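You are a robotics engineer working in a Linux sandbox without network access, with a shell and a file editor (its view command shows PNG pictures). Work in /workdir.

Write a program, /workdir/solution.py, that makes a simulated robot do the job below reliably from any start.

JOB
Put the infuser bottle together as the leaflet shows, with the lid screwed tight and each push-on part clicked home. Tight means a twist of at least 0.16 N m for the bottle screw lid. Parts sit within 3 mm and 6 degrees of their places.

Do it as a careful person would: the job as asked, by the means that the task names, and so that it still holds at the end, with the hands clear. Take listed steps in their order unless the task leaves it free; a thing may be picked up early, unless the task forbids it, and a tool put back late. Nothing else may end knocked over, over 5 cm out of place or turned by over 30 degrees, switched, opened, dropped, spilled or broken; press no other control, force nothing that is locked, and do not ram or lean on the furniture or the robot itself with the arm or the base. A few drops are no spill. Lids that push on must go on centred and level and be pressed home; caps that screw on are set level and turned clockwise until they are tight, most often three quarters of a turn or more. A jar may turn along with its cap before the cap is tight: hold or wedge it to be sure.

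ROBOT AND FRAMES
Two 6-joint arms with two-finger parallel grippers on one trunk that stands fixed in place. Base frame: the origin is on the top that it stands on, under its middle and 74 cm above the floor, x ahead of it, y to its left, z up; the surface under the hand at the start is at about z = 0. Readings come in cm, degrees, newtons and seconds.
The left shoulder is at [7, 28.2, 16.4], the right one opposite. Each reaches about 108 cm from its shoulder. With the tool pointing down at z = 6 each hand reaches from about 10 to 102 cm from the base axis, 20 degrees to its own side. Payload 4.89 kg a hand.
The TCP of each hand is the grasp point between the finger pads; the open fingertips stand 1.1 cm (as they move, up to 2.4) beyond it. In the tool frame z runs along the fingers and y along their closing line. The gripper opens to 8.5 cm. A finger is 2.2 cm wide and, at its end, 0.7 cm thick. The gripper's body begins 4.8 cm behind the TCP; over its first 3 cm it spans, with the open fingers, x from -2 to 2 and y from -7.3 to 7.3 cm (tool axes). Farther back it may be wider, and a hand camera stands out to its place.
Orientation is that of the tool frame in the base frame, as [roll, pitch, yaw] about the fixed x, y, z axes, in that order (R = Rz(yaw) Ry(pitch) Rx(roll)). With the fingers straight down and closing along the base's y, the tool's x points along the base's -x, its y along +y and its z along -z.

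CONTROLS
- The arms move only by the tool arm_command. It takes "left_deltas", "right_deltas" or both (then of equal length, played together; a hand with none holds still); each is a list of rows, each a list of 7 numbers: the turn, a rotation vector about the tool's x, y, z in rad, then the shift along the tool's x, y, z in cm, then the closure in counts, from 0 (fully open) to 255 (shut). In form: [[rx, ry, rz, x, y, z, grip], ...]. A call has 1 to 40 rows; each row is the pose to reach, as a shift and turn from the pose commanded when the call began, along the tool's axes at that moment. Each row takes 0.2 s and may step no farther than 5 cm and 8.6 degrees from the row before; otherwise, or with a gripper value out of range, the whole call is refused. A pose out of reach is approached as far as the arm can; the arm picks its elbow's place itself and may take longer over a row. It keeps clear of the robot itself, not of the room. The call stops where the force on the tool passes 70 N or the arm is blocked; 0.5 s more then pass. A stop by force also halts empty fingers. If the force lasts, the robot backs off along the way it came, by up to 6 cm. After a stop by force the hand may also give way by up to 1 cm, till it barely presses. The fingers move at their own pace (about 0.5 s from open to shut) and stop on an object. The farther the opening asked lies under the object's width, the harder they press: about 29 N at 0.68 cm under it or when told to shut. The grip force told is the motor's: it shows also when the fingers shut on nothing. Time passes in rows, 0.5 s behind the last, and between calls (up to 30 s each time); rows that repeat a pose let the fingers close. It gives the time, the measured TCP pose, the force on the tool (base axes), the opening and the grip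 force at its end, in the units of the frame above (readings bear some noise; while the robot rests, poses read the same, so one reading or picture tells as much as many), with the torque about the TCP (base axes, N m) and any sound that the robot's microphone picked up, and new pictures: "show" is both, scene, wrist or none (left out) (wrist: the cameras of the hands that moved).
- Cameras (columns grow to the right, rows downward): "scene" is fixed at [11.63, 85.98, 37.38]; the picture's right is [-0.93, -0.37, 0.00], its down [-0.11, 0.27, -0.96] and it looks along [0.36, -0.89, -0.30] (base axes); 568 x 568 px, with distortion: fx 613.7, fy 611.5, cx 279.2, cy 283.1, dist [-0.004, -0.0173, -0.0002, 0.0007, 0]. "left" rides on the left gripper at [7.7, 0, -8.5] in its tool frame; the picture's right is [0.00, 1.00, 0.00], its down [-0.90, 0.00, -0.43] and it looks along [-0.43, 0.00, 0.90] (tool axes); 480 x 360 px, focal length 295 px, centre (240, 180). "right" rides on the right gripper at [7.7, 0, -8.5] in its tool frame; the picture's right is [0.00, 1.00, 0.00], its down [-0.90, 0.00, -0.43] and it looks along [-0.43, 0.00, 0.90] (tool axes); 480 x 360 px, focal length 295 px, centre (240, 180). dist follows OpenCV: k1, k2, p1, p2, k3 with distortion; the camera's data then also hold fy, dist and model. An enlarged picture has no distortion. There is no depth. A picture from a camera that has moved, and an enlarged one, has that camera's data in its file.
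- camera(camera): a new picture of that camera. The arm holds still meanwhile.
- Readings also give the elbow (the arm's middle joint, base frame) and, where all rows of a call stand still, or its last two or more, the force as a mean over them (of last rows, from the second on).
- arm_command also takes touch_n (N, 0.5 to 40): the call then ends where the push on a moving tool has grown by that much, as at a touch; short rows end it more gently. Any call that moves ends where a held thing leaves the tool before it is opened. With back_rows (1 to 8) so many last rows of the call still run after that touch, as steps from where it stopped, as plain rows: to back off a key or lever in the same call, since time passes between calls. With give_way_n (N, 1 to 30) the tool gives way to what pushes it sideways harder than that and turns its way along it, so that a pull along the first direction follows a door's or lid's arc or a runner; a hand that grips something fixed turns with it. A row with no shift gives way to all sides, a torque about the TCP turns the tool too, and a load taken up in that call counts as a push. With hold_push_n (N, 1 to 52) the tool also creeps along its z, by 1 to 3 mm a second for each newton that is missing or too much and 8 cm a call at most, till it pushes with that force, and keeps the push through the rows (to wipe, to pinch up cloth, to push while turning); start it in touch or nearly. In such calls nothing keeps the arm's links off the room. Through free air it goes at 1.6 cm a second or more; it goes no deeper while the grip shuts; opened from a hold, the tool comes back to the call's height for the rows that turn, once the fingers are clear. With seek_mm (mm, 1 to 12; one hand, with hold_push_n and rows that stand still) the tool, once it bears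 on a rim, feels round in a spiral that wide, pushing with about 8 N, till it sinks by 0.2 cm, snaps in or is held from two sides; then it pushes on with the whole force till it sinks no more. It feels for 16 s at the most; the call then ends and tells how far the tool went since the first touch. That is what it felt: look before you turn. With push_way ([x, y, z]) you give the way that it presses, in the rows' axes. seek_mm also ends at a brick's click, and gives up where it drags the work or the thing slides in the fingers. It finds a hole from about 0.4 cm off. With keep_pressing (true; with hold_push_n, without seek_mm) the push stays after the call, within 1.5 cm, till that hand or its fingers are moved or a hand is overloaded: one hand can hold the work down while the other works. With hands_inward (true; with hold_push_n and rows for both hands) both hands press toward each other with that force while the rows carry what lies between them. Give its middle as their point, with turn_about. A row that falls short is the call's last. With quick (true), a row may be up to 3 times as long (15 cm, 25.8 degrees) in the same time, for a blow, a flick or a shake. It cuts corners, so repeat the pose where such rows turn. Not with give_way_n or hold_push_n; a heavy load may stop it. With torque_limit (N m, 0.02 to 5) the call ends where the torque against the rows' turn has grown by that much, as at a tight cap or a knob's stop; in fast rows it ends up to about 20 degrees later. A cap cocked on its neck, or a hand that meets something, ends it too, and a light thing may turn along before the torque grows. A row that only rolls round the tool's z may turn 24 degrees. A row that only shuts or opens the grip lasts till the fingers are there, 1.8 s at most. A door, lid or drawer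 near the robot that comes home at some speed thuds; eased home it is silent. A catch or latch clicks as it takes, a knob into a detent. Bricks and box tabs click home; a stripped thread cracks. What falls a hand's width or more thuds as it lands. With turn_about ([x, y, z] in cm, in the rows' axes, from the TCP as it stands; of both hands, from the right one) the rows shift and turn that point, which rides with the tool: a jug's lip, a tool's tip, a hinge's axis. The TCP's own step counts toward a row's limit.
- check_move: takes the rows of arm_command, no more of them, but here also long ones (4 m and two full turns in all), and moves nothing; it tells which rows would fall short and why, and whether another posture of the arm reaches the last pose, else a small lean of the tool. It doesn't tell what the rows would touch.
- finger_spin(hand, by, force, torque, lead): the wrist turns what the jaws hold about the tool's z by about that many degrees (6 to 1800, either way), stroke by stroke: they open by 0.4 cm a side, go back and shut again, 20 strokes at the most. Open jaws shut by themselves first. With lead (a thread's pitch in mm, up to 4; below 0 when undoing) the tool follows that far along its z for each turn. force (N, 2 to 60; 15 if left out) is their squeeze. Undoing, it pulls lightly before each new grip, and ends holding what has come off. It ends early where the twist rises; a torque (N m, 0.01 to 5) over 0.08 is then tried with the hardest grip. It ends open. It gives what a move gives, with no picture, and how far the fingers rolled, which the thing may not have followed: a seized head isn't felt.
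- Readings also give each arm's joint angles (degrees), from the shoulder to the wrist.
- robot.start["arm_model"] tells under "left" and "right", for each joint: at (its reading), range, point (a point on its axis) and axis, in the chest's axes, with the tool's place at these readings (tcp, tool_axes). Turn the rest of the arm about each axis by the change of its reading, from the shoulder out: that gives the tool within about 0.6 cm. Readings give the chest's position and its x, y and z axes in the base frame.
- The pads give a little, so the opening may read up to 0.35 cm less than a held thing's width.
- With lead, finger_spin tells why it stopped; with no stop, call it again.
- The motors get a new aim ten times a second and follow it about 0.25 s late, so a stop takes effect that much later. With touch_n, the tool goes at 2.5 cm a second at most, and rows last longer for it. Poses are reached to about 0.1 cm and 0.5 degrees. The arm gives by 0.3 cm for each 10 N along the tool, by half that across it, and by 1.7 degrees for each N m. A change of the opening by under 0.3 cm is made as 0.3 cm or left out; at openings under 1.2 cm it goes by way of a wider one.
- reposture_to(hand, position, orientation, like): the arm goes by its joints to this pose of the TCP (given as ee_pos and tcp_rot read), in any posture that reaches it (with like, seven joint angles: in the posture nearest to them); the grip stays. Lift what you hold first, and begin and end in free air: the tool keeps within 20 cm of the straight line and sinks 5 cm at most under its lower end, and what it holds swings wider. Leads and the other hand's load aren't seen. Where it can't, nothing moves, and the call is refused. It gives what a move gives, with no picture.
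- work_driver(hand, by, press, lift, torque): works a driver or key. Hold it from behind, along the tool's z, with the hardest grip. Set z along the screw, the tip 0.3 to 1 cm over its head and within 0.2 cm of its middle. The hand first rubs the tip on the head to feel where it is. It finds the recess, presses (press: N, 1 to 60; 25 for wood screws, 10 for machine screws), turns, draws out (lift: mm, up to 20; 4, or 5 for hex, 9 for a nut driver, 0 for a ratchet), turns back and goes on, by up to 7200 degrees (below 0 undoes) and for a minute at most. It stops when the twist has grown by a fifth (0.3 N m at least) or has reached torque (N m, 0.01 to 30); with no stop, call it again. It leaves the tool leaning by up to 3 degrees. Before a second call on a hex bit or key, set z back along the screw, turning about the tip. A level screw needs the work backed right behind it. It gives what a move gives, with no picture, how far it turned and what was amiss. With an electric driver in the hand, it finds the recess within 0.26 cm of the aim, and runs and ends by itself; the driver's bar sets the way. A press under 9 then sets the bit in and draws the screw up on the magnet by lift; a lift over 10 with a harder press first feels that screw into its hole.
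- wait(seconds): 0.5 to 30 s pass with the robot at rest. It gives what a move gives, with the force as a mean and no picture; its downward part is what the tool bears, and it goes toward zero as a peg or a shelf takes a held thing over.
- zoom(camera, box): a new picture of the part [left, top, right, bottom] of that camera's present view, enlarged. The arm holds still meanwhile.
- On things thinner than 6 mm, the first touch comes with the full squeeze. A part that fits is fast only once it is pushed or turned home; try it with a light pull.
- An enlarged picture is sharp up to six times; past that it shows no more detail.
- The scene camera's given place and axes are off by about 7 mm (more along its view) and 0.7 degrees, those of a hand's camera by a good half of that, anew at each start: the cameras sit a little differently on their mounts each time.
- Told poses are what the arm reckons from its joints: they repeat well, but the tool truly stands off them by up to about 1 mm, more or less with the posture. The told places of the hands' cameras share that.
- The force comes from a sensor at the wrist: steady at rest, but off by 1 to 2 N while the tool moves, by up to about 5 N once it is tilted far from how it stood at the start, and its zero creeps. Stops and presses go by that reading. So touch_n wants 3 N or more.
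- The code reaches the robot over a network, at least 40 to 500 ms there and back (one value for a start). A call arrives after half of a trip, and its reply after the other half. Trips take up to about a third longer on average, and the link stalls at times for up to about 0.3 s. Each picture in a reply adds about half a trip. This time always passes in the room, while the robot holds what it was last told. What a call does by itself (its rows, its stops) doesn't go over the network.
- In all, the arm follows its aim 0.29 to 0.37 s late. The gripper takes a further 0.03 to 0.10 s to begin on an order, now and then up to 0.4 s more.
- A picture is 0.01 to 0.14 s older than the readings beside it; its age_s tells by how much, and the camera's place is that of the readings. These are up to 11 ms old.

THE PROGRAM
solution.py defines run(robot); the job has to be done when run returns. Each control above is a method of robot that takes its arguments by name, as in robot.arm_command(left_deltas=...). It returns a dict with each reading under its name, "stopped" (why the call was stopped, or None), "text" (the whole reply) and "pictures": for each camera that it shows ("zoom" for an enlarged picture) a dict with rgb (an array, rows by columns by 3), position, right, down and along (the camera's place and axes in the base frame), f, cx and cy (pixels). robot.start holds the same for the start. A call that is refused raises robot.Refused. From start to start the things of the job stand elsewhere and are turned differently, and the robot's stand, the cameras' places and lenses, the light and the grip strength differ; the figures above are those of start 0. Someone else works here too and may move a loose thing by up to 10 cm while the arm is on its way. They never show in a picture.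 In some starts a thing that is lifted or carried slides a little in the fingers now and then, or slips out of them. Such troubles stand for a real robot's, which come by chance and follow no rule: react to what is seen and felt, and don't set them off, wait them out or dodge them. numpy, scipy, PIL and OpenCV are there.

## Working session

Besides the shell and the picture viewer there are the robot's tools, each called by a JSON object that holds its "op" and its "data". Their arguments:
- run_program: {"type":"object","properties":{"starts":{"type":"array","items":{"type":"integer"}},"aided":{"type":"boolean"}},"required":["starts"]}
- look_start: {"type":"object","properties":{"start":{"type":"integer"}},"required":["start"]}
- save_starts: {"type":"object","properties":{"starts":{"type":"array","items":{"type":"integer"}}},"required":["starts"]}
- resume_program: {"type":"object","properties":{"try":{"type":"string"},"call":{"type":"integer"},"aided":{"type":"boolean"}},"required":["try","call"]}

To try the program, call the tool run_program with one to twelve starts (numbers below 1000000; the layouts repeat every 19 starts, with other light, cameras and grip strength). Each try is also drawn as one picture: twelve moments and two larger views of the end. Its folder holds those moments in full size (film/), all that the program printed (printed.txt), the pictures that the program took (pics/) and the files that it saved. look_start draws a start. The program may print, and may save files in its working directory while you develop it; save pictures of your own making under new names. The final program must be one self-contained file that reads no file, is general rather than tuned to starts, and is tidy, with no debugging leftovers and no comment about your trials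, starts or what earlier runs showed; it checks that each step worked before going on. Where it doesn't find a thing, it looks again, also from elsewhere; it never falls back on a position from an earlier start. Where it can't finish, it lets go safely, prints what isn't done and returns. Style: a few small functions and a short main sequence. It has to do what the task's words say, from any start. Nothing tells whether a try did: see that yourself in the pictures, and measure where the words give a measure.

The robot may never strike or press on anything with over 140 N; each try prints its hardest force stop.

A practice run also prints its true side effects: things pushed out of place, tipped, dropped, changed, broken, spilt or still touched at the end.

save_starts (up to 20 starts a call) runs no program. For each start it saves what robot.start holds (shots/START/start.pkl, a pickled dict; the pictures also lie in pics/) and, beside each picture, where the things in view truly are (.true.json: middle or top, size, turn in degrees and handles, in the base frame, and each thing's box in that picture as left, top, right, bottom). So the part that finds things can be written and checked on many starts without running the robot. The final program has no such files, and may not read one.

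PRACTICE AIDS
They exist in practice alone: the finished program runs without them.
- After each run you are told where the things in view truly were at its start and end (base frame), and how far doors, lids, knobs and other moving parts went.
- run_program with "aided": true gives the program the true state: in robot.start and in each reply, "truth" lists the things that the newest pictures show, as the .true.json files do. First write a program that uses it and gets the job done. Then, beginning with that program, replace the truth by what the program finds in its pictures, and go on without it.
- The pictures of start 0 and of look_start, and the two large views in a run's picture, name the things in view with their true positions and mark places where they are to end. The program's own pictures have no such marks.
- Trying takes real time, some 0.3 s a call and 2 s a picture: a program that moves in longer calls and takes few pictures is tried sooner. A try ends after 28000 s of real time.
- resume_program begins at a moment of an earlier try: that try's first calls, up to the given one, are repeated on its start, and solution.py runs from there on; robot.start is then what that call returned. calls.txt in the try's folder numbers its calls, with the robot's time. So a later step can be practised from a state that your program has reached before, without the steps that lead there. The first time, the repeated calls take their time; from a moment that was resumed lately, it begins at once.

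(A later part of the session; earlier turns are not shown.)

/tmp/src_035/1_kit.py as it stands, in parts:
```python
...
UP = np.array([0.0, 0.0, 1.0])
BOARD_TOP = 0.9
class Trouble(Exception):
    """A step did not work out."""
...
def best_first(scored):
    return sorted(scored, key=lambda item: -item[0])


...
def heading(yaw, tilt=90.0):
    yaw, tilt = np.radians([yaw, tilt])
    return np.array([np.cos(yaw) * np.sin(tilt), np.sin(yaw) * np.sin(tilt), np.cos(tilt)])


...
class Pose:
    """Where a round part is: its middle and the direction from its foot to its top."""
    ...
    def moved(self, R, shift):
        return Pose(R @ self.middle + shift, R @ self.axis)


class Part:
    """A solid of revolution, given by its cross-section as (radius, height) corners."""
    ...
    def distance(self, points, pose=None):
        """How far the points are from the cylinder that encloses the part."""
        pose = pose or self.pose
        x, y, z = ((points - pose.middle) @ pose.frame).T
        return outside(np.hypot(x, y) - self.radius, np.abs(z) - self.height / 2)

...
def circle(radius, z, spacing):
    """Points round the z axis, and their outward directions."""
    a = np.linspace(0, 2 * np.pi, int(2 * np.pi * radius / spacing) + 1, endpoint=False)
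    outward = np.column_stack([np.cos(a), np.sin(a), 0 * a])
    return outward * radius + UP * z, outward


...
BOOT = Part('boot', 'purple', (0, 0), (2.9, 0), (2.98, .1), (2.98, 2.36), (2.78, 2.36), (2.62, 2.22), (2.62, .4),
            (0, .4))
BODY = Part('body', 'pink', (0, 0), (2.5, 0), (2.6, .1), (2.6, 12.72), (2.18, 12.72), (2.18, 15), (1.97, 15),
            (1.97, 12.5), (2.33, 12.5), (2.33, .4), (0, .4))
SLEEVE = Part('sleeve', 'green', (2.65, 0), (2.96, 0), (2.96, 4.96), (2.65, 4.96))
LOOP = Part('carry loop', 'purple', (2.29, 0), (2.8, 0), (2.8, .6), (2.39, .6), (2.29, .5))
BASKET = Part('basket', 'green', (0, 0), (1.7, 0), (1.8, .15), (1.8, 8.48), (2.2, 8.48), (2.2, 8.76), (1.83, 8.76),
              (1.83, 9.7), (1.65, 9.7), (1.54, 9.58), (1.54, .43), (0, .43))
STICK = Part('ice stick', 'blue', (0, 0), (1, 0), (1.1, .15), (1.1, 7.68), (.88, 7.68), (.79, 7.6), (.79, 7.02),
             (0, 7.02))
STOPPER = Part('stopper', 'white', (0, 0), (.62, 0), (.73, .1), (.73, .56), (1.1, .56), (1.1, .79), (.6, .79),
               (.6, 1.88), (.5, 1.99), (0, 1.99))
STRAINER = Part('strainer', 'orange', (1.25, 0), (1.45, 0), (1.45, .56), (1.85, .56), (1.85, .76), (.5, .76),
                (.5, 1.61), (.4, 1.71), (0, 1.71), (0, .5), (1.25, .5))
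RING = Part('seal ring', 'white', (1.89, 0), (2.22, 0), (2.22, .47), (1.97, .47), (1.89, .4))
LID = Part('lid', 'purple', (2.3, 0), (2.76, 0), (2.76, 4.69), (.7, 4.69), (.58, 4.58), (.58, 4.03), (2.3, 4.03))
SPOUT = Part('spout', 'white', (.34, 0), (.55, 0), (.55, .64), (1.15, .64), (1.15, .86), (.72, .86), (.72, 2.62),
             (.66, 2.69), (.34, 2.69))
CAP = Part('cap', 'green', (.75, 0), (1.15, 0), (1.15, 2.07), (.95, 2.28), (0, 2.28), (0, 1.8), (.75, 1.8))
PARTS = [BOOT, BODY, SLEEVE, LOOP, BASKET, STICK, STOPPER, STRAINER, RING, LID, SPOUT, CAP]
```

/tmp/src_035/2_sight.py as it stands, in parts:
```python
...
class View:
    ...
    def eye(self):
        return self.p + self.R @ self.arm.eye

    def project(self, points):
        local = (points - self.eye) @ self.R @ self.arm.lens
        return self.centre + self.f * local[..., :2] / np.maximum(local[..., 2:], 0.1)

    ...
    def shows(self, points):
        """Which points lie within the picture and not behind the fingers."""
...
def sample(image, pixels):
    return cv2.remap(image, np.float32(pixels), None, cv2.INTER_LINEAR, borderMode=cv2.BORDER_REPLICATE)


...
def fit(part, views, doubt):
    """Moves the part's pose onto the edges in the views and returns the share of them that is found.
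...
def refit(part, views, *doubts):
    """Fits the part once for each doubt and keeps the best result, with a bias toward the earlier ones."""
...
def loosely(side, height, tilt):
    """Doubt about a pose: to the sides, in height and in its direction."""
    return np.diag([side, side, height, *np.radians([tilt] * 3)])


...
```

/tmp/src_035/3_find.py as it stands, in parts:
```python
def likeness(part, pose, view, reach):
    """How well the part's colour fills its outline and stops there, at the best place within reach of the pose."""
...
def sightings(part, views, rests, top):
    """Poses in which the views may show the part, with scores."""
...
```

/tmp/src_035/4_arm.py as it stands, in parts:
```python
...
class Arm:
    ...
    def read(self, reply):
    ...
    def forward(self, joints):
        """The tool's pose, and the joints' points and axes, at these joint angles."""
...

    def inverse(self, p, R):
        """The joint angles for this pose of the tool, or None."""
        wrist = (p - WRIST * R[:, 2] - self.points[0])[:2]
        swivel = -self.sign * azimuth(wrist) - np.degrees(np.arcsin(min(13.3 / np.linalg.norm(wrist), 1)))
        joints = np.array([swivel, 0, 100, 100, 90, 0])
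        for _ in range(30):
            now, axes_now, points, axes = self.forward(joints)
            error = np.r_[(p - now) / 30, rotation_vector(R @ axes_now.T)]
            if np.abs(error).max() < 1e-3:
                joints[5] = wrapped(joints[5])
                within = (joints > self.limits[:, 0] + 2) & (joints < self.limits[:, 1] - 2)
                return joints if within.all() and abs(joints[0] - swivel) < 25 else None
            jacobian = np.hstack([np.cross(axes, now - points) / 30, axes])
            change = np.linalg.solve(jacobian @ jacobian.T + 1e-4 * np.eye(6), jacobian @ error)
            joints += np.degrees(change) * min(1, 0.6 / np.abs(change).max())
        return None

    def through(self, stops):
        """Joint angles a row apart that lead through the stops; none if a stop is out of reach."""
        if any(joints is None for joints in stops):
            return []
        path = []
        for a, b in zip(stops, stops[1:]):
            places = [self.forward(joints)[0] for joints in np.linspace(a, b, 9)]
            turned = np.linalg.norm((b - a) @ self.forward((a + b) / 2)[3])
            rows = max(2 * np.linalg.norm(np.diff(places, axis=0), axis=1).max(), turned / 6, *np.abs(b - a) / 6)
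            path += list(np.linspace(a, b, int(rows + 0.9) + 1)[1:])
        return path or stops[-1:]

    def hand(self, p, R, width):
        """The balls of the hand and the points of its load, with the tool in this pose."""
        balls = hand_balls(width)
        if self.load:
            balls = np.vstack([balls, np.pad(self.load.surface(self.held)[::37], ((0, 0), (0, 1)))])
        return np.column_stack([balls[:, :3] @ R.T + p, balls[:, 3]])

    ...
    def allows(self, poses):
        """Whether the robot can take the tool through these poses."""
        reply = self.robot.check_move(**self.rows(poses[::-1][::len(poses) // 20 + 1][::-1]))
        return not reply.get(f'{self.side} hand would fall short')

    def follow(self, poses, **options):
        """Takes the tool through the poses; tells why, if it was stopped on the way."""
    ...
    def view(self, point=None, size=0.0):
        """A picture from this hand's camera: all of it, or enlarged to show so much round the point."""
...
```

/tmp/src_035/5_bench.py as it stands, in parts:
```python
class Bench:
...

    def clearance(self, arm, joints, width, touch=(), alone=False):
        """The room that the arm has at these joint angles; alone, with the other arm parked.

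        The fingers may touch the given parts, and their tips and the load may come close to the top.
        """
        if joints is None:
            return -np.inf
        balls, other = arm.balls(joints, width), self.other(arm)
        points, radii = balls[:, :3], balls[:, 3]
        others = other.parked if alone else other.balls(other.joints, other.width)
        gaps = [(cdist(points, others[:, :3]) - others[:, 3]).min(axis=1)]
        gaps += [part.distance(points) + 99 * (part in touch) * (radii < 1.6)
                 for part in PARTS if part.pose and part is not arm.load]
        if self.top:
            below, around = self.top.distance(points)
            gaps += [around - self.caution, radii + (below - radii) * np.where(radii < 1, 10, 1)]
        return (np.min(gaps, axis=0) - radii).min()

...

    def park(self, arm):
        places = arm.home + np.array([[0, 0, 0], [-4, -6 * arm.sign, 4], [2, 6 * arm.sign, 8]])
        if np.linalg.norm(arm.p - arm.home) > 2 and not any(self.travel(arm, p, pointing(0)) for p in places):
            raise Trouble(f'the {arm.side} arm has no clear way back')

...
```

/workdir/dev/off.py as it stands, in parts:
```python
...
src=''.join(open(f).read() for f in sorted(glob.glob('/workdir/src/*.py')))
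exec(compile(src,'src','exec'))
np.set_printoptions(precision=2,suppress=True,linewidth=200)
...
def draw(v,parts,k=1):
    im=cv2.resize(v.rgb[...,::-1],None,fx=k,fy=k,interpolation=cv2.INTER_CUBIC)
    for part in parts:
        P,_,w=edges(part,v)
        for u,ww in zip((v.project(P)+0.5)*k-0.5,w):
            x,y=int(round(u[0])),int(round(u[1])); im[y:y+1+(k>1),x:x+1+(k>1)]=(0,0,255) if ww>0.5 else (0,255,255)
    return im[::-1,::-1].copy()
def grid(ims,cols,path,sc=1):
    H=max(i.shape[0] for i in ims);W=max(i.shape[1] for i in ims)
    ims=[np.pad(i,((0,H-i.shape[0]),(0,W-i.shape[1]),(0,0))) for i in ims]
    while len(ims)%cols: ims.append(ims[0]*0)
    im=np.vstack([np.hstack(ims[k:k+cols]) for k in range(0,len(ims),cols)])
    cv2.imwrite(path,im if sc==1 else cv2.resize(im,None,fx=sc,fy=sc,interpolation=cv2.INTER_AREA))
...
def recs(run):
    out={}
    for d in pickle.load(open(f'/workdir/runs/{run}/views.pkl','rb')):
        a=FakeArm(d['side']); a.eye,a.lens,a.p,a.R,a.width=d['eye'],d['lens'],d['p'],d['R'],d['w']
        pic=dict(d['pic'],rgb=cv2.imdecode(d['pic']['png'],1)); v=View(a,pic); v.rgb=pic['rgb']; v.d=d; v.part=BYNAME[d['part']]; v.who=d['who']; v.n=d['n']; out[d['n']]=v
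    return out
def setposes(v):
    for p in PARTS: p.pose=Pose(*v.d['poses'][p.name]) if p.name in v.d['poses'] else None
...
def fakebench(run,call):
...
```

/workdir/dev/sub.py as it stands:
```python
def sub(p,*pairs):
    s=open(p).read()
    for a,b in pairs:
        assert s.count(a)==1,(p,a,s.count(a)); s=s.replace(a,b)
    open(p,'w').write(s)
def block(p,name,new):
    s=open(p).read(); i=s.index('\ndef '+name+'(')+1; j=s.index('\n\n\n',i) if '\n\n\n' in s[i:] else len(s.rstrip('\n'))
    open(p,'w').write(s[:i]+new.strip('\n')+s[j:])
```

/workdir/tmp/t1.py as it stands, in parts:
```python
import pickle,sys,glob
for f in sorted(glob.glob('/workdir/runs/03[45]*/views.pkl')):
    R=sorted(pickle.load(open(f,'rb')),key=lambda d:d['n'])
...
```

```bash
cd /workdir; F='check:\|grip.: 8.5\|cand'; grep -n "! \|DROP\|RESULT" runs/035_start45/log.txt | grep -v "! mount" | cut -c1-130; grep "plan_grasp carry\|identify carry\|identify strainer\|plan_grasp strainer\|identify lid\|plan_grasp lid\|seen carry\|seen lid\|seen strainer" runs/035_start45/log.txt | cut -c1-200
```

```text
40:[124 255s]  WILL DROP ['lid', 'cap', 'carry loop', 'strainer', 'ice stick']
129:[248 460s]   DROP carry loop at [23.41 23.18 19.01] row 4 of 16
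130:[248 460s]  ! carry_over the carry loop slipped out of the fingers
147:[289 552s]   ! plan_grasp no hand can get at the carry loop
148:[289 552s]  ! approach no hand can get at the carry loop
196:[382 729s] RESULT ok carry loop 156 calls
235:[452 842s]   DROP ice stick at [25.91 10.99 28.14] row 3 of 8
236:[452 842s]  ! carry_over the ice stick slipped out of the fingers
303:[581 1086s] RESULT ok ice stick 151 calls
349:[657 1212s]   DROP strainer at [28.05 -1.73 22.21] row 5 of 10
350:[657 1212s]  ! carry_over the strainer slipped out of the fingers
376:[717 1332s]  ! pick the fingers missed the strainer
402:[776 1460s]  ! pick the fingers missed the strainer
441:[858 1612s] RESULT ok strainer 220 calls
484:[938 1742s]   DROP lid at [30.37 -9.31 28.3 ] row 22 of 34
485:[938 1742s]  ! carry_over the lid slipped out of the fingers
551:[1101 2220s]  ! lower the lid does not go in
671:[1308 2685s] RESULT ok lid 398 calls
707:[1371 2790s]   DROP cap at [27.88 -8.23 28.14] row 6 of 10
708:[1371 2790s]  ! carry_over the cap slipped out of the fingers
752:[1451 2928s] RESULT ok cap 103 calls
[230 432s]   = plan_grasp carry loop [18.99 28.71  2.16] tilt 0.4 err [-0.01  0.01  0.26] true tilt 0 yaw -89.0 true -90.0 -> ('left', (45, -15, 0.45), 'w 5.60')
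[284 539s]   = identify carry loop [19.67 28.45  2.06] tilt 0.4 err [-0.11  0.05  0.16] true tilt 0 yaw -88.0 true -89.0 -> True
[289 552s]   = identify carry loop [19.75 28.43  1.94] tilt 0.3 err [-0.03  0.03  0.04] true tilt 0 yaw -88.0 true -89.0 -> True
[325 643s]   = identify carry loop [19.7  28.41  2.17] tilt 0.3 err [-0.08  0.01  0.27] true tilt 0 yaw -88.0 true -89.0 -> True
[338 658s]   = identify carry loop [19.71 28.4   2.03] tilt 0.9 err [-0.06  0.    0.13] true tilt 0 yaw -89.0 true -89.0 -> True
[340 658s]   = plan_grasp carry loop [19.71 28.4   2.03] tilt 0.9 err [-0.06  0.    0.13] true tilt 0 yaw -89.0 true -89.0 -> ('left', (45, -15, 0.45), 'w 5.60')
[640 1186s]   = plan_grasp strainer [ 27.41 -12.96   2.72] tilt 0.5 err [-0.09  0.04  0.12] true tilt 0 -> ('right', (45, 0, 0.66), 'w 0.99')
[695 1283s]   = identify strainer [28.16 -9.07  1.8 ] tilt 0.4 err [-0.14 -0.07  0.  ] true tilt 0 -> True
[701 1300s]   = identify strainer [28.19 -9.02  1.75] tilt 0.5 err [-0.11 -0.02 -0.05] true tilt 0 -> True
[703 1300s]   = plan_grasp strainer [28.19 -9.02  1.75] tilt 0.5 err [-0.11 -0.02 -0.05] true tilt 0 -> ('right', (165, 0, 0.66), 'w 0.99')
[755 1413s]   = identify strainer [28.2  -9.04  1.76] tilt 0.1 err [-0.1  -0.04 -0.04] true tilt 0 -> True
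[761 1432s]   = identify strainer [28.2  -9.01  1.75] tilt 0.1 err [-0.1  -0.01 -0.05] true tilt 0 -> True
[763 1432s]   = plan_grasp strainer [28.2  -9.01  1.75] tilt 0.1 err [-0.1  -0.01 -0.05] true tilt 0 -> ('right', (165, 0, 0.66), 'w 0.99')
[814 1536s]   = identify strainer [28.17 -9.07  1.75] tilt 0.3 err [-0.13 -0.07 -0.05] true tilt 0 -> True
[820 1556s]   = identify strainer [28.21 -9.02  1.78] tilt 0.0 err [-0.09 -0.02 -0.02] true tilt 0 -> True
[822 1556s]   = plan_grasp strainer [28.21 -9.02  1.78] tilt 0.0 err [-0.09 -0.02 -0.02] true tilt 0 -> ('right', (165, 0, 0.66), 'w 0.99')
[912 1688s]   = plan_grasp lid [ 34.66 -11.14   3.21] tilt 0.6 err [-0.04  0.06 -0.09] true tilt 0 -> ('right', (45, 0, np.float64(2.345)), 'w 5.55')
[974 1797s]  = seen lid [40.12 -5.2   3.34] tilt 0.6 err [-0.08  0.1   0.04] true tilt 180 true [40.2, -5.3, 3.3]
[980 1825s]   = identify lid [40.13 -5.27  3.36] tilt 0.7 err [-0.07  0.03  0.06] true tilt 180 -> True
[986 1844s]   = identify lid [40.13 -5.28  3.28] tilt 0.5 err [-0.07  0.02 -0.02] true tilt 180 -> True
[988 1844s]   = plan_grasp lid [40.13 -5.28  3.28] tilt 0.5 err [-0.07  0.02 -0.02] true tilt 180 -> ('right', (30, 0, np.float64(2.345)), 'w 5.55')
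[1152 2335s]  = seen lid [32.59 30.01  3.38] tilt 1.1 err [-0.01  0.01  0.08] true tilt 180 true [32.6, 30.0, 3.3]
[1158 2357s]   = identify lid [32.6  29.96  3.25] tilt 0.1 err [-0.   -0.04 -0.05] true tilt 180 -> True
[1164 2376s]   = identify lid [32.59 29.94  3.21] tilt 179.8 err [-0.01 -0.06 -0.09] true tilt 180 az -140 true yaw -123.0 -> True
[1170 2394s]   = identify lid [32.58 29.94  3.24] tilt 180.0 err [-0.02 -0.06 -0.06] true tilt 180 az 86 true yaw -123.0 -> True
[1172 2394s]   = plan_grasp lid [32.58 29.94  3.24] tilt 180.0 err [-0.02 -0.06 -0.06] true tilt 180 az 86 true yaw -123.0 -> ('left', (300, -62, np.float64(2.345)), 'w 5.52')
[1206 2467s]   = identify lid [32.14 28.84  3.66] tilt 89.9 err [-0.06  0.04 -0.04] true tilt 90 az 80 true yaw -10.0 -> True
[1208 2467s]   = plan_grasp lid [32.14 28.84  3.66] tilt 89.9 err [-0.06  0.04 -0.04] true tilt 90 az 80 true yaw -10.0 -> ('left', (180, -45, np.float64(2.345)), 'w 5.52')
[1240 2525s]   = plan_grasp lid [32.28 28.66  3.29] tilt 0.3 err [ 0.08 -0.24 -1.51] true tilt 0 -> ('left', (330, 0, np.float64(2.345)), 'w 5.55')
```

```bash
cd /workdir; F='check:\|grip.: 8.5\|cand'; grep -v "$F" runs/035_start45/log.txt | awk -F'[][ ]' '($2>=705 && $2<=718) || ($2>=822 && $2<=840)|| ($2>=284 && $2<=289)' | cut -c1-200 | grep -v "fit approach"; grep "locate_bottle" runs/035_start45/log.txt | tail -1 | cut -c1-150; cat > tmp/t3.py <<'E'
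exec(open('/workdir/dev/off.py').read())
ims=[]
for run in ('035_start45','035_start51'):
    V=recs(run)
    for n,v in sorted(V.items()):
        t=v.d['truth'].get('lid')
        if v.part is LID and t and t['tilt']>150 and v.f>400: print(run,n,v.who,t['tilt'],v.f); ims.append(cv2.resize(v.rgb[::-1,::-1,::-1],(320,240)))
grid(ims[:12],4,'/workdir/tmp/a.png')
E
python tmp/t3.py
```

```text
[284 539s]    handle -88.0 true -89.0
[284 539s]   = identify carry loop [19.67 28.45  2.06] tilt 0.4 err [-0.11  0.05  0.16] true tilt 0 yaw -88.0 true -89.0 -> True
[289 552s]    handle -88.0 true -89.0
[289 552s]   = identify carry loop [19.75 28.43  1.94] tilt 0.3 err [-0.03  0.03  0.04] true tilt 0 yaw -88.0 true -89.0 -> True
[289 552s]  > approach carry loop
[289 552s]   ! plan_grasp no hand can get at the carry loop
[289 552s]  ! approach no hand can get at the carry loop
[289 552s] ! mount no hand can get at the carry loop
[289 552s] > recover carry loop
[710 1320s]  > pick strainer right
[714 1328s]     r {'touch_n': 4} p [28.14 -9.06  5.81] tip 3.38 w 2.21 F [0.0, -2.1, 4.6] Mz 0.08 j6 -129.1 stopped in row 2 (right hand): the force on the tool changed 
[717 1332s]  ! pick the fingers missed the strainer
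[717 1332s] ! mount the fingers missed the strainer
[717 1332s] > recover strainer
[822 1556s]   = plan_grasp strainer [28.21 -9.02  1.78] tilt 0.0 err [-0.09 -0.02 -0.02] true tilt 0 -> ('right', (165, 0, 0.66), 'w 0.99')
[828 1565s]  > pick strainer right
[832 1572s]     r {'touch_n': 4} p [28.2  -8.98  4.47] tip 2.04 w 2.24 F [-1.0, -1.2, 0.5] Mz 0.01 j6 -128.6  
[836 1578s]     r {'grip': 0.0, 'gf': 43.9} p [28.22 -9.06  4.38] tip 1.93 w 0.99 F [-1.0, -0.7, 0.5] Mz -0.04 j6 -128.3  
[837 1580s]  > carry_over strainer right
[1439 2903s]   fit locate_bottle spout [249, 250, 251] score 0.54 moved [-0.    0.    0.03] [23.61 -0.6  20.34] tilt 0.0 err [-0.09 -0.    0.04] true 
035_start45 190 sightings 180 688.3
035_start45 191 sightings 180 688.3
035_start45 192 approach 180 672.0
035_start45 193 approach 180 695.1
035_start45 197 check_load 179 508.2
035_start45 198 check_load 154 508.2
035_start45 209 sightings 180 681.7
035_start45 210 sightings 180 686.1
035_start45 211 sightings 180 686.1
035_start45 212 sightings 180 686.1
035_start45 213 approach 180 754.2
035_start45 214 approach 180 718.6
035_start51 142 sightings 166 688.3
035_start51 143 sightings 166 690.6
035_start51 144 approach 166 723.5
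035_start51 145 approach 166 709.0
035_start51 156 sightings 166 686.1
035_start51 157 sightings 166 688.3
035_start51 158 approach 166 718.6
035_start51 159 approach 166 678.5
035_start51 160 check_load 179 492.4
035_start51 171 sightings 180 686.1
035_start51 172 sightings 180 688.3
035_start51 173 sightings 180 686.1
035_start51 174 sightings 180 686.1
035_start51 175 approach 180 656.5
035_start51 176 approach 180 685.0
035_start51 177 check_load 180 497.0
035_start51 188 sightings 180 690.6
035_start51 189 sightings 180 688.3
035_start51 190 sightings 180 690.6
035_start51 191 sightings 180 686.1
035_start51 192 approach 180 762.4
035_start51 193 approach 180 723.5
```

View /workdir/tmp/a.png

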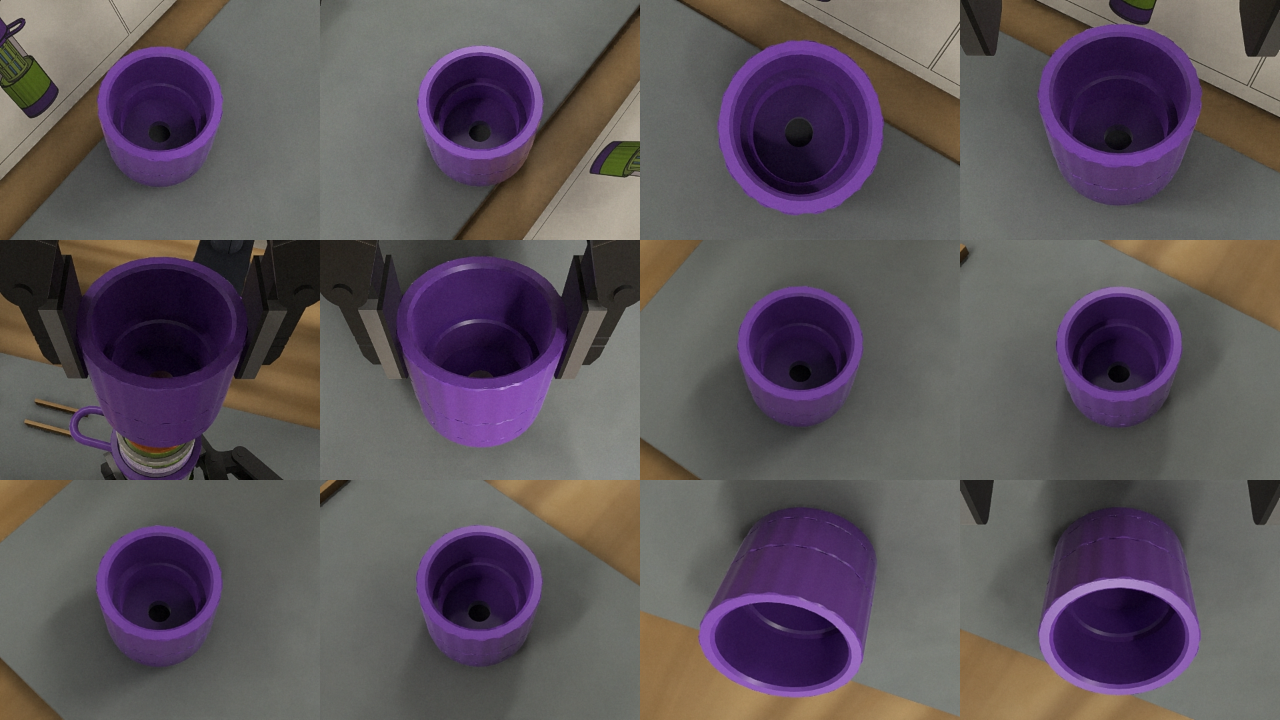

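```bash
cd /workdir; cat > tmp/t3.py <<'E'
exec(open('/workdir/dev/off.py').read())
from collections import defaultdict
S=defaultdict(list); ims=[]
for run in sorted(glob.glob('/workdir/runs/035*')):
    run=run.split('/')[-1]; V=recs(run)
    for n,v in sorted(V.items()):
        if v.who=='approach' and n+1 in V and V[n+1].who=='approach' and v.part in (LID,CAP,STRAINER,STOPPER,SPOUT,BASKET,STICK):
            part=v.part; t=v.d['truth'].get(part.name); vs=[v,V[n+1]]
            if not t or 25<t['tilt']<150: continue
            setposes(v); p0=part.pose; sc=[]
            for ax in (UP,-UP):
                part.pose=Pose(t['centre'],ax); refit(part,vs,loosely(.3,.3,7)); sc.append(fit(part,vs,loosely(.1,.1,2)))
            S[part.name,t['tilt']>90].append(round(sc[1]/sc[0],2))
            if part is LID and t['tilt']>170 and len(ims)<4: ims+= [draw(x,[LID]) for x in vs]
for k in sorted(S): print(k,sorted(S[k]))
grid(ims,2,'/workdir/tmp/a.png')
E
time python tmp/t3.py
```

```text
('basket', False) [np.float64(0.42), np.float64(0.45), np.float64(0.46), np.float64(0.5), np.float64(0.54), np.float64(0.57), np.float64(0.57), np.float64(0.6), np.float64(0.61), np.float64(0.63), np.float64(0.71), np.float64(0.71), np.float64(0.73)]
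('cap', False) [np.float64(0.77), np.float64(0.79), np.float64(0.8), np.float64(0.8), np.float64(0.8), np.float64(0.81), np.float64(0.81), np.float64(0.81), np.float64(0.81), np.float64(0.83)]
('ice stick', False) [np.float64(0.92), np.float64(0.92), np.float64(0.94), np.float64(0.95), np.float64(0.96), np.float64(0.96), np.float64(0.96), np.float64(0.97), np.float64(0.97), np.float64(0.97), np.float64(0.98), np.float64(0.98), np.float64(0.99), np.float64(1.0), np.float64(1.0), np.float64(1.02), np.float64(1.1)]
('lid', False) [np.float64(0.58), np.float64(0.59), np.float64(0.59), np.float64(0.59), np.float64(0.59), np.float64(0.59), np.float64(0.59), np.float64(0.59), np.float64(0.6), np.float64(0.6), np.float64(0.61), np.float64(0.61), np.float64(0.62), np.float64(0.62), np.float64(0.62), np.float64(0.63), np.float64(0.63), np.float64(0.64), np.float64(0.69), np.float64(0.89), np.float64(1.08)]
('lid', True) [np.float64(1.02), np.float64(1.05), np.float64(1.06), np.float64(1.08), np.float64(1.1), np.float64(1.11), np.float64(1.13)]
('spout', False) [np.float64(0.27), np.float64(0.28), np.float64(0.28), np.float64(0.29), np.float64(0.3), np.float64(0.3), np.float64(0.3), np.float64(0.31), np.float64(0.34), np.float64(0.34), np.float64(0.36), np.float64(0.36), np.float64(0.36), np.float64(0.37), np.float64(0.39), np.float64(0.39), np.float64(0.39), np.float64(0.39), np.float64(0.4), np.float64(0.41), np.float64(0.5), np.float64(0.53)]
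('stopper', False) [np.float64(0.54), np.float64(0.56), np.float64(0.61), np.float64(0.62), np.float64(0.62), np.float64(0.63), np.float64(0.63), np.float64(0.63), np.float64(0.64), np.float64(0.65), np.float64(0.65), np.float64(0.66), np.float64(0.67), np.float64(0.67), np.float64(0.67), np.float64(0.67), np.float64(0.68), np.float64(0.68)]
('strainer', False) [np.float64(0.5), np.float64(0.52), np.float64(0.55), np.float64(0.55), np.float64(0.56), np.float64(0.57), np.float64(0.57), np.float64(0.58), np.float64(0.59), np.float64(0.59), np.float64(0.59), np.float64(0.59), np.float64(0.59), np.float64(0.59), np.float64(0.6), np.float64(0.61), np.float64(0.63), np.float64(0.64), np.float64(0.69), np.float64(0.72)]
real	2m11.411s
user	3m12.086s
sys	0m2.767s
```

View /workdir/tmp/a.png

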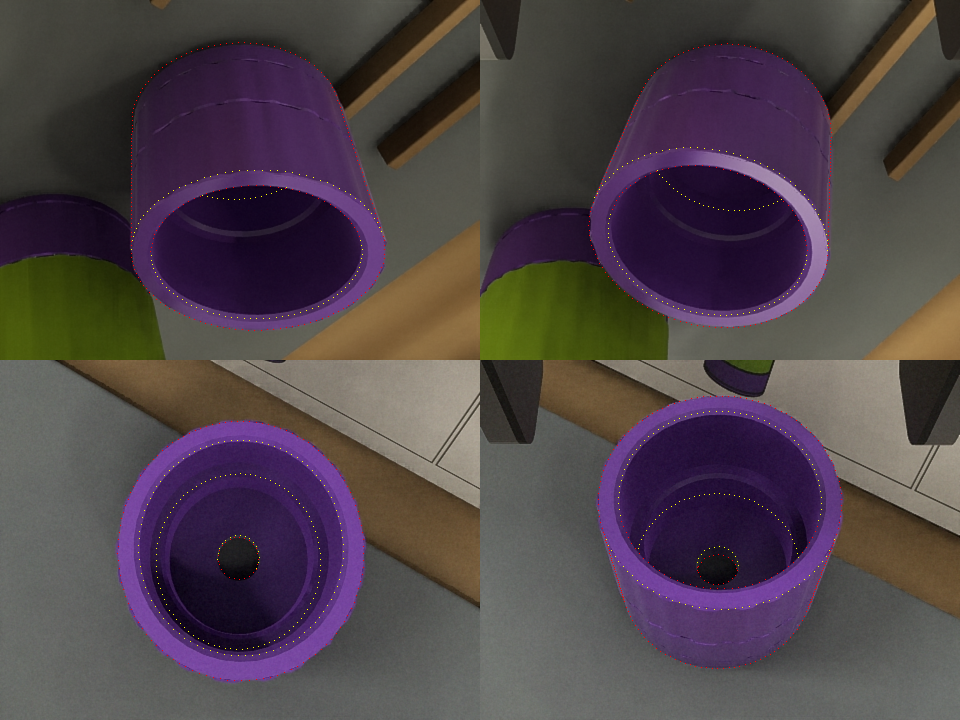

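```bash
cd /workdir; cat > tmp/t3.py <<'E'
exec(open('/workdir/dev/off.py').read())
sets=[]
for run in ('035_start45','035_start51','035_start39'):
    V=recs(run)
    for n,v in sorted(V.items()):
        t=v.d['truth'].get('lid')
        if v.part is LID and v.who=='approach' and n+1 in V and V[n+1].who=='approach' and t and t['tilt']>170:
            vs=[v,V[n+1]]; setposes(v); LID.pose=Pose(t['centre'],-UP); refit(LID,vs,loosely(.3,.3,7)); fit(LID,vs,loosely(.1,.1,2)); sets.append((vs,LID.pose))
print(len(sets))
for p in PARTS: p.pose=None
# circle scan
import itertools
rs=np.arange(1.6,2.5,0.03); zs=np.arange(0,4.3,0.08); M=np.zeros((len(zs),len(rs)))
for vs,pose in sets:
  for v in vs:
    g=np.linalg.norm(np.dstack([cv2.Sobel(v.log,-1,1,0),cv2.Sobel(v.log,-1,0,1)]),axis=2)
    e=(v.eye-pose.middle)@pose.frame
    for (i,z),(j,r) in itertools.product(enumerate(zs),enumerate(rs)):
        P=circle(r,z-LID.height/2,0.15)[0]; k=(-LID.height/2-P[:,2])/(e[2]-P[:,2]); Q=P+(e-P)*k[:,None]; vis=np.hypot(Q[:,0],Q[:,1])<2.22
        if vis.sum()>15: M[i,j]+=np.median(sample(g,v.project(P[vis]@pose.frame.T+pose.middle)[None]))
from scipy.ndimage import maximum_filter
for i,j in sorted(zip(*np.nonzero((M==maximum_filter(M,5))&(M>0))),key=lambda ij:-M[ij])[:10]: print('z %.2f r %.2f'%(zs[i],rs[j]),M[i,j].round(2))
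E
time python tmp/t3.py
```

```text
5
z 0.16 r 2.32 29.82
z 0.24 r 2.41 20.29
z 2.48 r 1.90 17.74
z 2.88 r 2.35 11.89
z 2.72 r 2.14 10.86
z 2.80 r 2.23 10.31
z 2.40 r 2.29 7.97
z 4.08 r 1.93 6.83
z 3.20 r 1.99 4.44
z 1.68 r 1.87 4.04
real	0m21.283s
user	0m20.684s
sys	0m1.950s
```

```bash
cd /workdir; cp -r src /tmp/src_035b; python - <<'E'
exec(open('dev/sub.py').read())
sub('src/1_kit.py',("""LID = Part('lid', 'purple', (2.3, 0), (2.76, 0), (2.76, 4.69), (.7, 4.69), (.58, 4.58), (.58, 4.03), (2.3, 4.03))""",
"""LID = Part('lid', 'purple', (2.33, 0), (2.76, 0), (2.76, 4.69), (.7, 4.69), (.58, 4.58), (.58, 4.03), (1.92, 4.03),
           (1.92, 2.44), (2.33, 2.44))"""))
E
cat > tmp/t3.py <<'E'
exec(open('/workdir/dev/off.py').read())
from collections import defaultdict
S=defaultdict(list)
for run in ('035_start45','035_start51','035_start39','035_start43','035_start44'):
    V=recs(run)
    for n,v in sorted(V.items()):
        if v.part is LID and n+1 in V and V[n+1].who==v.who and V[n+1].part is LID and v.f>400 and v.who in('approach','sightings'):
            part=v.part; t=v.d['truth'].get(part.name); vs=[v,V[n+1]]
            if not t or 25<t['tilt']<150: continue
            setposes(v); sc=[]
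            for ax in (UP,-UP):
                part.pose=Pose(t['centre'],ax); sc.append(fit(part,vs,loosely(.4,.4,7)))
            S[v.who,t['tilt']>90].append(float(round(sc[1]/sc[0],2)))
for k in sorted(S): print(k,sorted(S[k]))
E
time python tmp/t3.py
```

```text
('approach', False) [0.43, 0.48, 0.48, 0.48, 0.49, 0.49, 0.49, 0.49, 0.49, 0.5, 0.51, 0.53, 0.66]
('approach', True) [1.02, 1.04, 1.05, 1.06, 1.06, 1.09, 1.12]
('sightings', False) [0.58, 0.59, 0.6, 0.6, 0.63, 0.64]
('sightings', True) [1.0, 1.01, 1.07, 1.08, 1.08, 1.1, 1.11, 1.11, 1.12, 1.12, 1.13, 1.15, 1.15, 1.16, 1.2]
real	0m49.957s
user	1m1.887s
sys	0m2.891s
```

```bash
cd /workdir; for f in runs/03[0-5]*/log.txt; do awk -v f=$f '/> pick/{pk=$1} /DROP /{d=1} /left the tool|! .*slipped out/{ if(!d && !seen[$1]++) print f, "pick",pk, substr(prev,1,150), "||", substr($0,1,170) } /> recover/{d=0} {prev=$0}' $f; done | sed 's/runs.//; s/.log.txt//' | cut -c1-330
```

```text
030_start6 pick [220 [229 326s] > put_down carry loop right || [232 337s]    r {} p [30.28 27.28 14.16] tip 11.97 w 4.64 F [0.0, 0.2, 0.1] Mz -0.01 j6 85.1 stopped in row 5 (right hand): the held thing left the tool; thud
034_start10 pick [361 [369 453s]  > carry_over strainer right || [371 456s]     r {} p [32.49 -1.84 25.21] tip 22.79 w 0.0 F [-1.2, 0.1, -0.1] Mz 0.0 j6 -4.9 stopped in row 9 (right hand): the held thing left the tool; thud
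034_start26 pick [294 [302 481s]  > carry_over ice stick right || [310 488s]     r {} p [23.64 -0.84 29.3 ] tip 26.85 w 1.6 F [-0.3, -0.2, -0.1] Mz -0.02 j6 4.2 stopped in row 3 (right hand): the held thing left the tool; thud
034_start36 pick [86 [97 173s]  > put_down body right || [99 178s]     r {} p [ 43.84 -43.28  21.02] tip 18.77 w 4.22 F [1.5, -1.1, 1.7] Mz -0.02 j6 34.5 stopped in row 20 (right hand): the held thing left the tool thud
034_start36 pick [151 [157 285s]     r {'grip': 3.43, 'gf': 25.4} p [ 44.27 -42.19  16.51] tip 14.30 w 4.45 F [0.4, -0.2, 0.1] Mz 0.02 j6 8.9   || [158 287s]     r {} p [ 44.31 -42.2   20.52] tip 18.18 w 3.46 F [0.3, -0.4, -0.3] Mz 0.0 j6 8.9 stopped in row 3 (right hand): the held thing left the tool; 
034_start6 pick [559 [568 802s]  > carry_over strainer right || [570 805s]     r {} p [33.62  7.18 25.3 ] tip 22.88 w 0.0 F [-0.2, 0.4, -0.2] Mz -0.02 j6 16.6 stopped in row 8 (right hand): the held thing left the tool; thud
035_start39 pick [539 [548 943s]     l {'grip': 1.73, 'gf': 13.9} p [40.24 10.77 10.48] tip 8.05 w 2.15 F [0.5, -0.5, -0.2] Mz -0.01 j6 -4.5   || [549 945s]     l {} p [40.29 10.69 14.51] tip 12.07 w 1.76 F [0.2, 0.3, -0.9] Mz 0.01 j6 -4.5 stopped in row 3 (left hand): the held thing left the tool;  
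035_start42 pick [114 [122 257s]     l {'grip': 3.43, 'gf': 39.2} p [37.16 36.71 16.57] tip 14.35 w 4.44 F [-0.5, 0.4, 1.1] Mz 0.02 j6 14.7   || [123 259s]     l {} p [37.14 36.7  20.56] tip 18.22 w 3.48 F [0.5, 0.4, -0.2] Mz 0.02 j6 14.7 stopped in row 3 (left hand): the held thing left the tool;  
```

```bash
cd /workdir; ls runs/035_start51/state*; cat > tmp/t3.py <<'E'
exec(open('/workdir/dev/off.py').read())
V=recs('035_start51')
for n,v in sorted(V.items()):
    if 144<=n<=170: print(n,v.who,v.part.name,v.d['side'],v.p,round(v.f),v.d['truth']['boot']['centre'],v.d['truth']['boot']['tilt'])
b=fakebench('035_start51',814)
vs=[V[n] for n in range(161,169) if n in V]
for marker in (BOOT,SLEEVE):
    before=marker.pose
    print(marker.name,[round(likeness(marker, before, view, 0.4)[0],2) for view in vs if view.shows(before.middle[None])])
    print([(round(s,2),p.middle) for s,p in best_first(sightings(marker, vs, [(0, before.middle[2] - BOARD_TOP)], b.top))])
grid([v.rgb[::-1,::-1,::-1] for v in vs],4,'/workdir/tmp/a.png',0.7)
E
time python tmp/t3.py
```

```text
runs/035_start51/state_1033.pkl
runs/035_start51/state_1066.pkl
runs/035_start51/state_111.pkl
runs/035_start51/state_1152.pkl
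runs/035_start51/state_148.pkl
runs/035_start51/state_195.pkl
runs/035_start51/state_243.pkl
runs/035_start51/state_289.pkl
runs/035_start51/state_355.pkl
runs/035_start51/state_402.pkl
runs/035_start51/state_473.pkl
runs/035_start51/state_529.pkl
runs/035_start51/state_569.pkl
runs/035_start51/state_635.pkl
runs/035_start51/state_683.pkl
runs/035_start51/state_70.pkl
runs/035_start51/state_761.pkl
runs/035_start51/state_814.pkl
runs/035_start51/state_902.pkl
runs/035_start51/state_997.pkl
144 approach lid right [ 37.38 -16.07  12.63] 724 [28.6, -5.9, 2.1] 0
145 approach lid right [ 31.24 -14.85  11.35] 709 [28.3, -5.9, 2.5] 8
146 sightings spout left [38.95 33.01 32.98] 295 [28.3, -5.9, 2.5] 8
147 sightings spout left [39.09 11.   32.94] 295 [28.5, -5.7, 2.1] 0
148 sightings spout left [31.07 11.02 33.  ] 295 [28.5, -5.7, 2.1] 0
149 sightings spout left [32.95 32.99 32.99] 295 [28.5, -5.7, 2.1] 0
150 sightings spout right [ 38.95 -32.96  33.  ] 295 [28.5, -5.7, 2.1] 0
151 sightings spout right [ 38.99 -10.96  33.05] 295 [28.5, -5.7, 2.1] 0
152 sightings spout right [ 31.02 -11.05  33.02] 295 [28.5, -5.7, 2.1] 0
153 sightings spout right [ 32.99 -33.01  33.03] 295 [28.5, -5.7, 2.1] 0
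154 sightings lid right [34.47 -6.96 33.84] 295 [28.5, -5.7, 2.1] 0
155 sightings lid right [ 27.75 -21.81  33.8 ] 295 [28.5, -5.7, 2.1] 0
156 sightings lid right [ 31.88 -14.17  15.31] 686 [28.5, -5.7, 2.1] 0
157 sightings lid right [ 30.77 -15.79  15.35] 688 [28.5, -5.7, 2.1] 0
158 approach lid right [ 37.35 -15.64  12.41] 719 [28.5, -5.7, 2.1] 0
159 approach lid right [ 31.2  -14.46  10.22] 678 [27.3, -6.5, 2.1] 0
160 check_load lid right [ 39.59 -38.52   6.81] 492 [25.5, -9.7, 2.1] 0
161 sightings spout left [38.92 33.03 33.02] 295 [25.5, -9.7, 2.1] 0
162 sightings spout left [39.05 10.99 32.93] 295 [25.5, -9.7, 2.1] 0
163 sightings spout left [31.08 11.   33.01] 295 [25.5, -9.7, 2.1] 0
164 sightings spout left [32.99 33.   32.97] 295 [25.5, -9.7, 2.1] 0
165 sightings spout right [ 39.02 -33.01  32.97] 295 [25.5, -9.7, 2.1] 0
166 sightings spout right [ 39.04 -10.94  33.  ] 295 [25.5, -9.7, 2.1] 0
167 sightings spout right [ 31.06 -11.01  33.09] 295 [25.5, -9.7, 2.1] 0
168 sightings spout right [ 32.89 -32.96  32.99] 295 [25.5, -9.7, 2.1] 0
169 sightings lid right [ 43.08 -31.22  33.79] 295 [25.5, -9.7, 2.1] 0
170 sightings lid right [ 35.93 -45.79  33.8 ] 295 [25.5, -9.7, 2.1] 0
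boot [0.03, 0.04, -0.0, 0.0, 0.04, -0.02]
[(np.float64(0.29), array([ 39.87, -38.73,   2.23])), (np.float64(0.27), array([ 39.83, -38.77,   1.94]))]
sleeve [0.04, 0.11, -0.0, 0.0, -0.0]
[]
real	0m6.751s
user	0m6.640s
sys	0m0.740s
```

View /workdir/tmp/a.png

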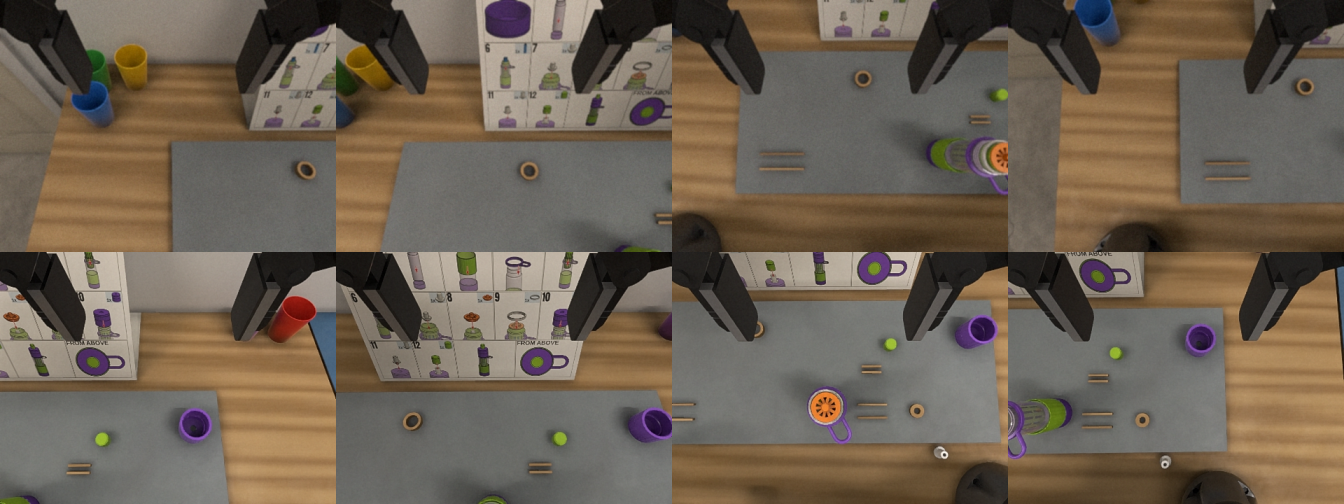

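```bash
cd /workdir; python - <<'E'
exec(open('dev/sub.py').read())
# ---- arm: joint margins, dwell at corners
sub('src/4_arm.py',
('''    def inverse(self, p, R):
        """The joint angles for this pose of the tool, or None."""''','''    def inverse(self, p, R, spare=4):
        """The joint angles for this pose of the tool, so far from their limits, or None."""'''),
('(joints > self.limits[:, 0] + 2) & (joints < self.limits[:, 1] - 2)','(joints > self.limits[:, 0] + spare) & (joints < self.limits[:, 1] - spare)'),
('''            path += list(np.linspace(a, b, int(rows + 0.9) + 1)[1:])
''','''            path += [*np.linspace(a, b, int(rows + 0.9) + 1)[1:], b] if rows > 0.1 else []
'''))
s=open('src/5_bench.py').read()
i=s.index('    def clearance('); j=s.index('    def park(')
s=s[:i]+'''    def gaps(self, arm, joints, width, touch=(), alone=False):
        """How far the arm at these joint angles is from each thing; alone, with the other arm parked.

        The fingers may touch the given parts, and their tips and the load may come close to the top.
        """
        balls, other = arm.balls(joints, width), self.other(arm)
        points, radii = balls[:, :3], balls[:, 3]
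        others = other.parked if alone else other.balls(other.joints, other.width)
        gaps = [(cdist(points, others[:, :3]) - others[:, 3]).min(axis=1)]
        gaps += [part.distance(points) + 99 * (part in touch) * (radii < 1.6)
                 for part in PARTS if part.pose and part is not arm.load]
        if LOOP.pose and LOOP is not arm.load:
            gaps.append(HANDLE.distance(points, handle_pose()))
        if self.top:
            below, around = self.top.distance(points)
            gaps += [around - self.caution, radii + (below - radii) * np.where(radii < 1, 10, 1)]
        return (gaps - radii).min(axis=1)

    def clearance(self, arm, joints, *args, **options):
        return -np.inf if joints is None else self.gaps(arm, joints, *args, **options).min()

    def route(self, arm, p, R):
        """Poses that lead to this one, well clear of all that isn't close to the start or the end; or None."""
        def gaps(joints):
            return np.minimum(self.gaps(arm, joints, arm.width), self.gaps(arm, joints, arm.opening))

        last = arm.inverse(p, R, 2)
        if last is None:
            return None
        at_ends, width = np.minimum(gaps(arm.joints), gaps(last)), max(arm.width, arm.opening)
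        heights = (0, 12, 17, 22, 27, 33)[int(np.linalg.norm(p - arm.p) > 12):]
        for margin, retreat, height in product((2.3, 1.3), (0, 7), heights):
            ends = [(q - S[:, 2] * retreat, S) for q, S in ((arm.p, arm.R), (p, R))]
            raised = [(q + UP * max(0, height - (arm.hand(q, S, width) @ [0, 0, 1, -1]).min()), S) for q, S in ends]
            stops = [arm.inverse(*pose, -1) for pose in (ends[0], *raised, ends[1])]
            path = arm.through([arm.joints, *stops, last])
            if path and all((gaps(joints) > np.minimum(margin, at_ends - 0.25)).all() for joints in path):
                poses = [arm.forward(joints)[:2] for joints in path[:-2]] + [(p, R)] * 2
                return poses if arm.allows(poses) else None
        return None

    def travel(self, arm, p, R):
        """Takes the tool to the pose if there is a clear way; tells whether there was."""
        poses = self.route(arm, p, R)
        if poses and arm.follow(poses):
            self.caution += 1.5
            raise Trouble(f'the {arm.side} arm was held up: {arm.stopped}')
        return poses is not None

'''+s[j:]
open('src/5_bench.py','w').write(s)
sub('src/1_kit.py',('''PARTS = [BOOT, BODY, SLEEVE, LOOP, BASKET, STICK, STOPPER, STRAINER, RING, LID, SPOUT, CAP]
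''','''PARTS = [BOOT, BODY, SLEEVE, LOOP, BASKET, STICK, STOPPER, STRAINER, RING, LID, SPOUT, CAP]
HANDLE = Part('handle', 'purple', (0, 0), (1.45, 0), (1.45, .8), (0, .8))


def handle_pose():
    """Where the handle of the carry loop is."""
    return LOOP.pose.moved(np.eye(3), LOOP.pose.frame @ heading(LOOP.yaw) * 4.35)
'''))
E
grep -n "" dev/trace.txt; cat dev/ev_wide.py
```

```text
1:TRACE='search approach pick put_down carry_over lower press stroke_down hold_bottle screw_tight recover'
2:QUIET='identify plan_grasp is_seated mount check_load'
exec(open('/workdir/dev/off.py').read())
import os
for run in sys.argv[1:]:
    V=recs(run); st=pickle.load(open(sorted(glob.glob(f'/workdir/runs/{run}/state_*.pkl'),key=lambda f:int(f.split('_')[-1][:-4]))[0],'rb'))
    b=fakebench(run,min(int(f.split('_')[-1][:-4]) for f in glob.glob(f'/workdir/runs/{run}/state_*.pkl')))
    views=[V[n] for n in range(8) if n in V]
    for v in views: v.arm.eye,v.arm.lens=st['arms'][v.arm.side=='right'][:2]
    T={}
    for v in views: T.update(v.d['truth'])
    for p in PARTS[1:]: p.pose=None
    t=time.time(); identify(b,PARTS[1:],views); out=[]
    for p in PARTS[1:]:
        if p.name not in T: out.append(f'{p.name}: no truth {p.pose and p.pose.middle}'); continue
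        c=np.array(T[p.name]['centre'],float)
        if p is LOOP: c=c-1.5*heading(T[p.name]['yaw'])
        if not p.pose: out.append(f'{p.name}: MISSING {c}')
        elif np.linalg.norm(p.pose.middle-c)>0.5 or abs(p.pose.tilt-T[p.name]['tilt'])>10: out.append(f"{p.name}: err {p.pose.middle-c} tilt {p.pose.tilt:.0f} true {T[p.name]['tilt']}")
    print(run,'%.0fs'%(time.time()-t),'body az %.0f'%azimuth(BODY.pose.axis),out,flush=True)
```

```bash
cd /workdir; cat > tmp/t3.py <<'E'
import re
exec(open('/workdir/dev/off.py').read().replace("exec(compile(src,","exec(compile(src.replace('0.12 ** 2','SC[0] ** 2'),"))
SC=[0.12]
rows=[]
for run in sorted(glob.glob('/workdir/runs/03[45]*')):
    run=run.split('/')[-1]; V=recs(run); k=0
    for n,v in sorted(V.items()):
        if v.part is BODY and v.who=='approach' and n+1 in V and V[n+1].who=='approach' and k<2:
            k+=1; vs=[v,V[n+1]]; r=[]
            for SC[0] in (0.12,0.07):
                setposes(v); p0=BODY.pose; refit(BODY,vs,loosely(.4,.3,6)); s=fit(BODY,vs[-1:],loosely(.03,.03,.3))
                BODY.pose=p0.moved(np.eye(3),np.cross(p0.axis+[.01,0,0],UP+[0,.01,0])/np.linalg.norm(np.cross(p0.axis+[.01,0,0],UP+[0,.01,0]))*(3.5 if p0.tilt>30 else 2)); refit(BODY,vs,loosely(.4,.3,6)); f=fit(BODY,vs[-1:],loosely(.03,.03,.3))
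                r+=[s,f]
            rows.append(r+[p0.tilt])
rows=np.array(rows); print(rows[np.argsort(rows[:,0])][:14]); print(np.percentile(rows,[0,10,50,90,100],axis=0))
E
time python tmp/t3.py
```

```text
[[ 0.19  0.07  0.18  0.16  0.  ]
 [ 0.21  0.04  0.34  0.21  0.21]
 [ 0.23  0.14  0.34  0.28  0.31]
 [ 0.23  0.23  0.31  0.3   0.24]
 [ 0.24  0.2   0.38  0.19  0.  ]
 [ 0.25  0.15  0.35  0.2   0.27]
 [ 0.27  0.15  0.39  0.19  0.  ]
 [ 0.27  0.17  0.37  0.25  0.  ]
 [ 0.28  0.17  0.39  0.15  0.22]
 [ 0.28  0.22  0.37  0.26  0.12]
 [ 0.28  0.21  0.39  0.26  0.  ]
 [ 0.28  0.19  0.34  0.22 88.56]
 [ 0.28  0.14  0.39  0.16  1.31]
 [ 0.28  0.2   0.43  0.22  0.  ]]
[[ 0.19  0.04  0.18  0.14  0.  ]
 [ 0.24  0.08  0.34  0.16  0.  ]
 [ 0.32  0.14  0.43  0.19  0.33]
 [ 0.4   0.2   0.49  0.26 90.31]
 [ 0.49  0.25  0.58  0.32 92.04]]
real	1m47.163s
user	2m10.676s
sys	0m2.697s
```

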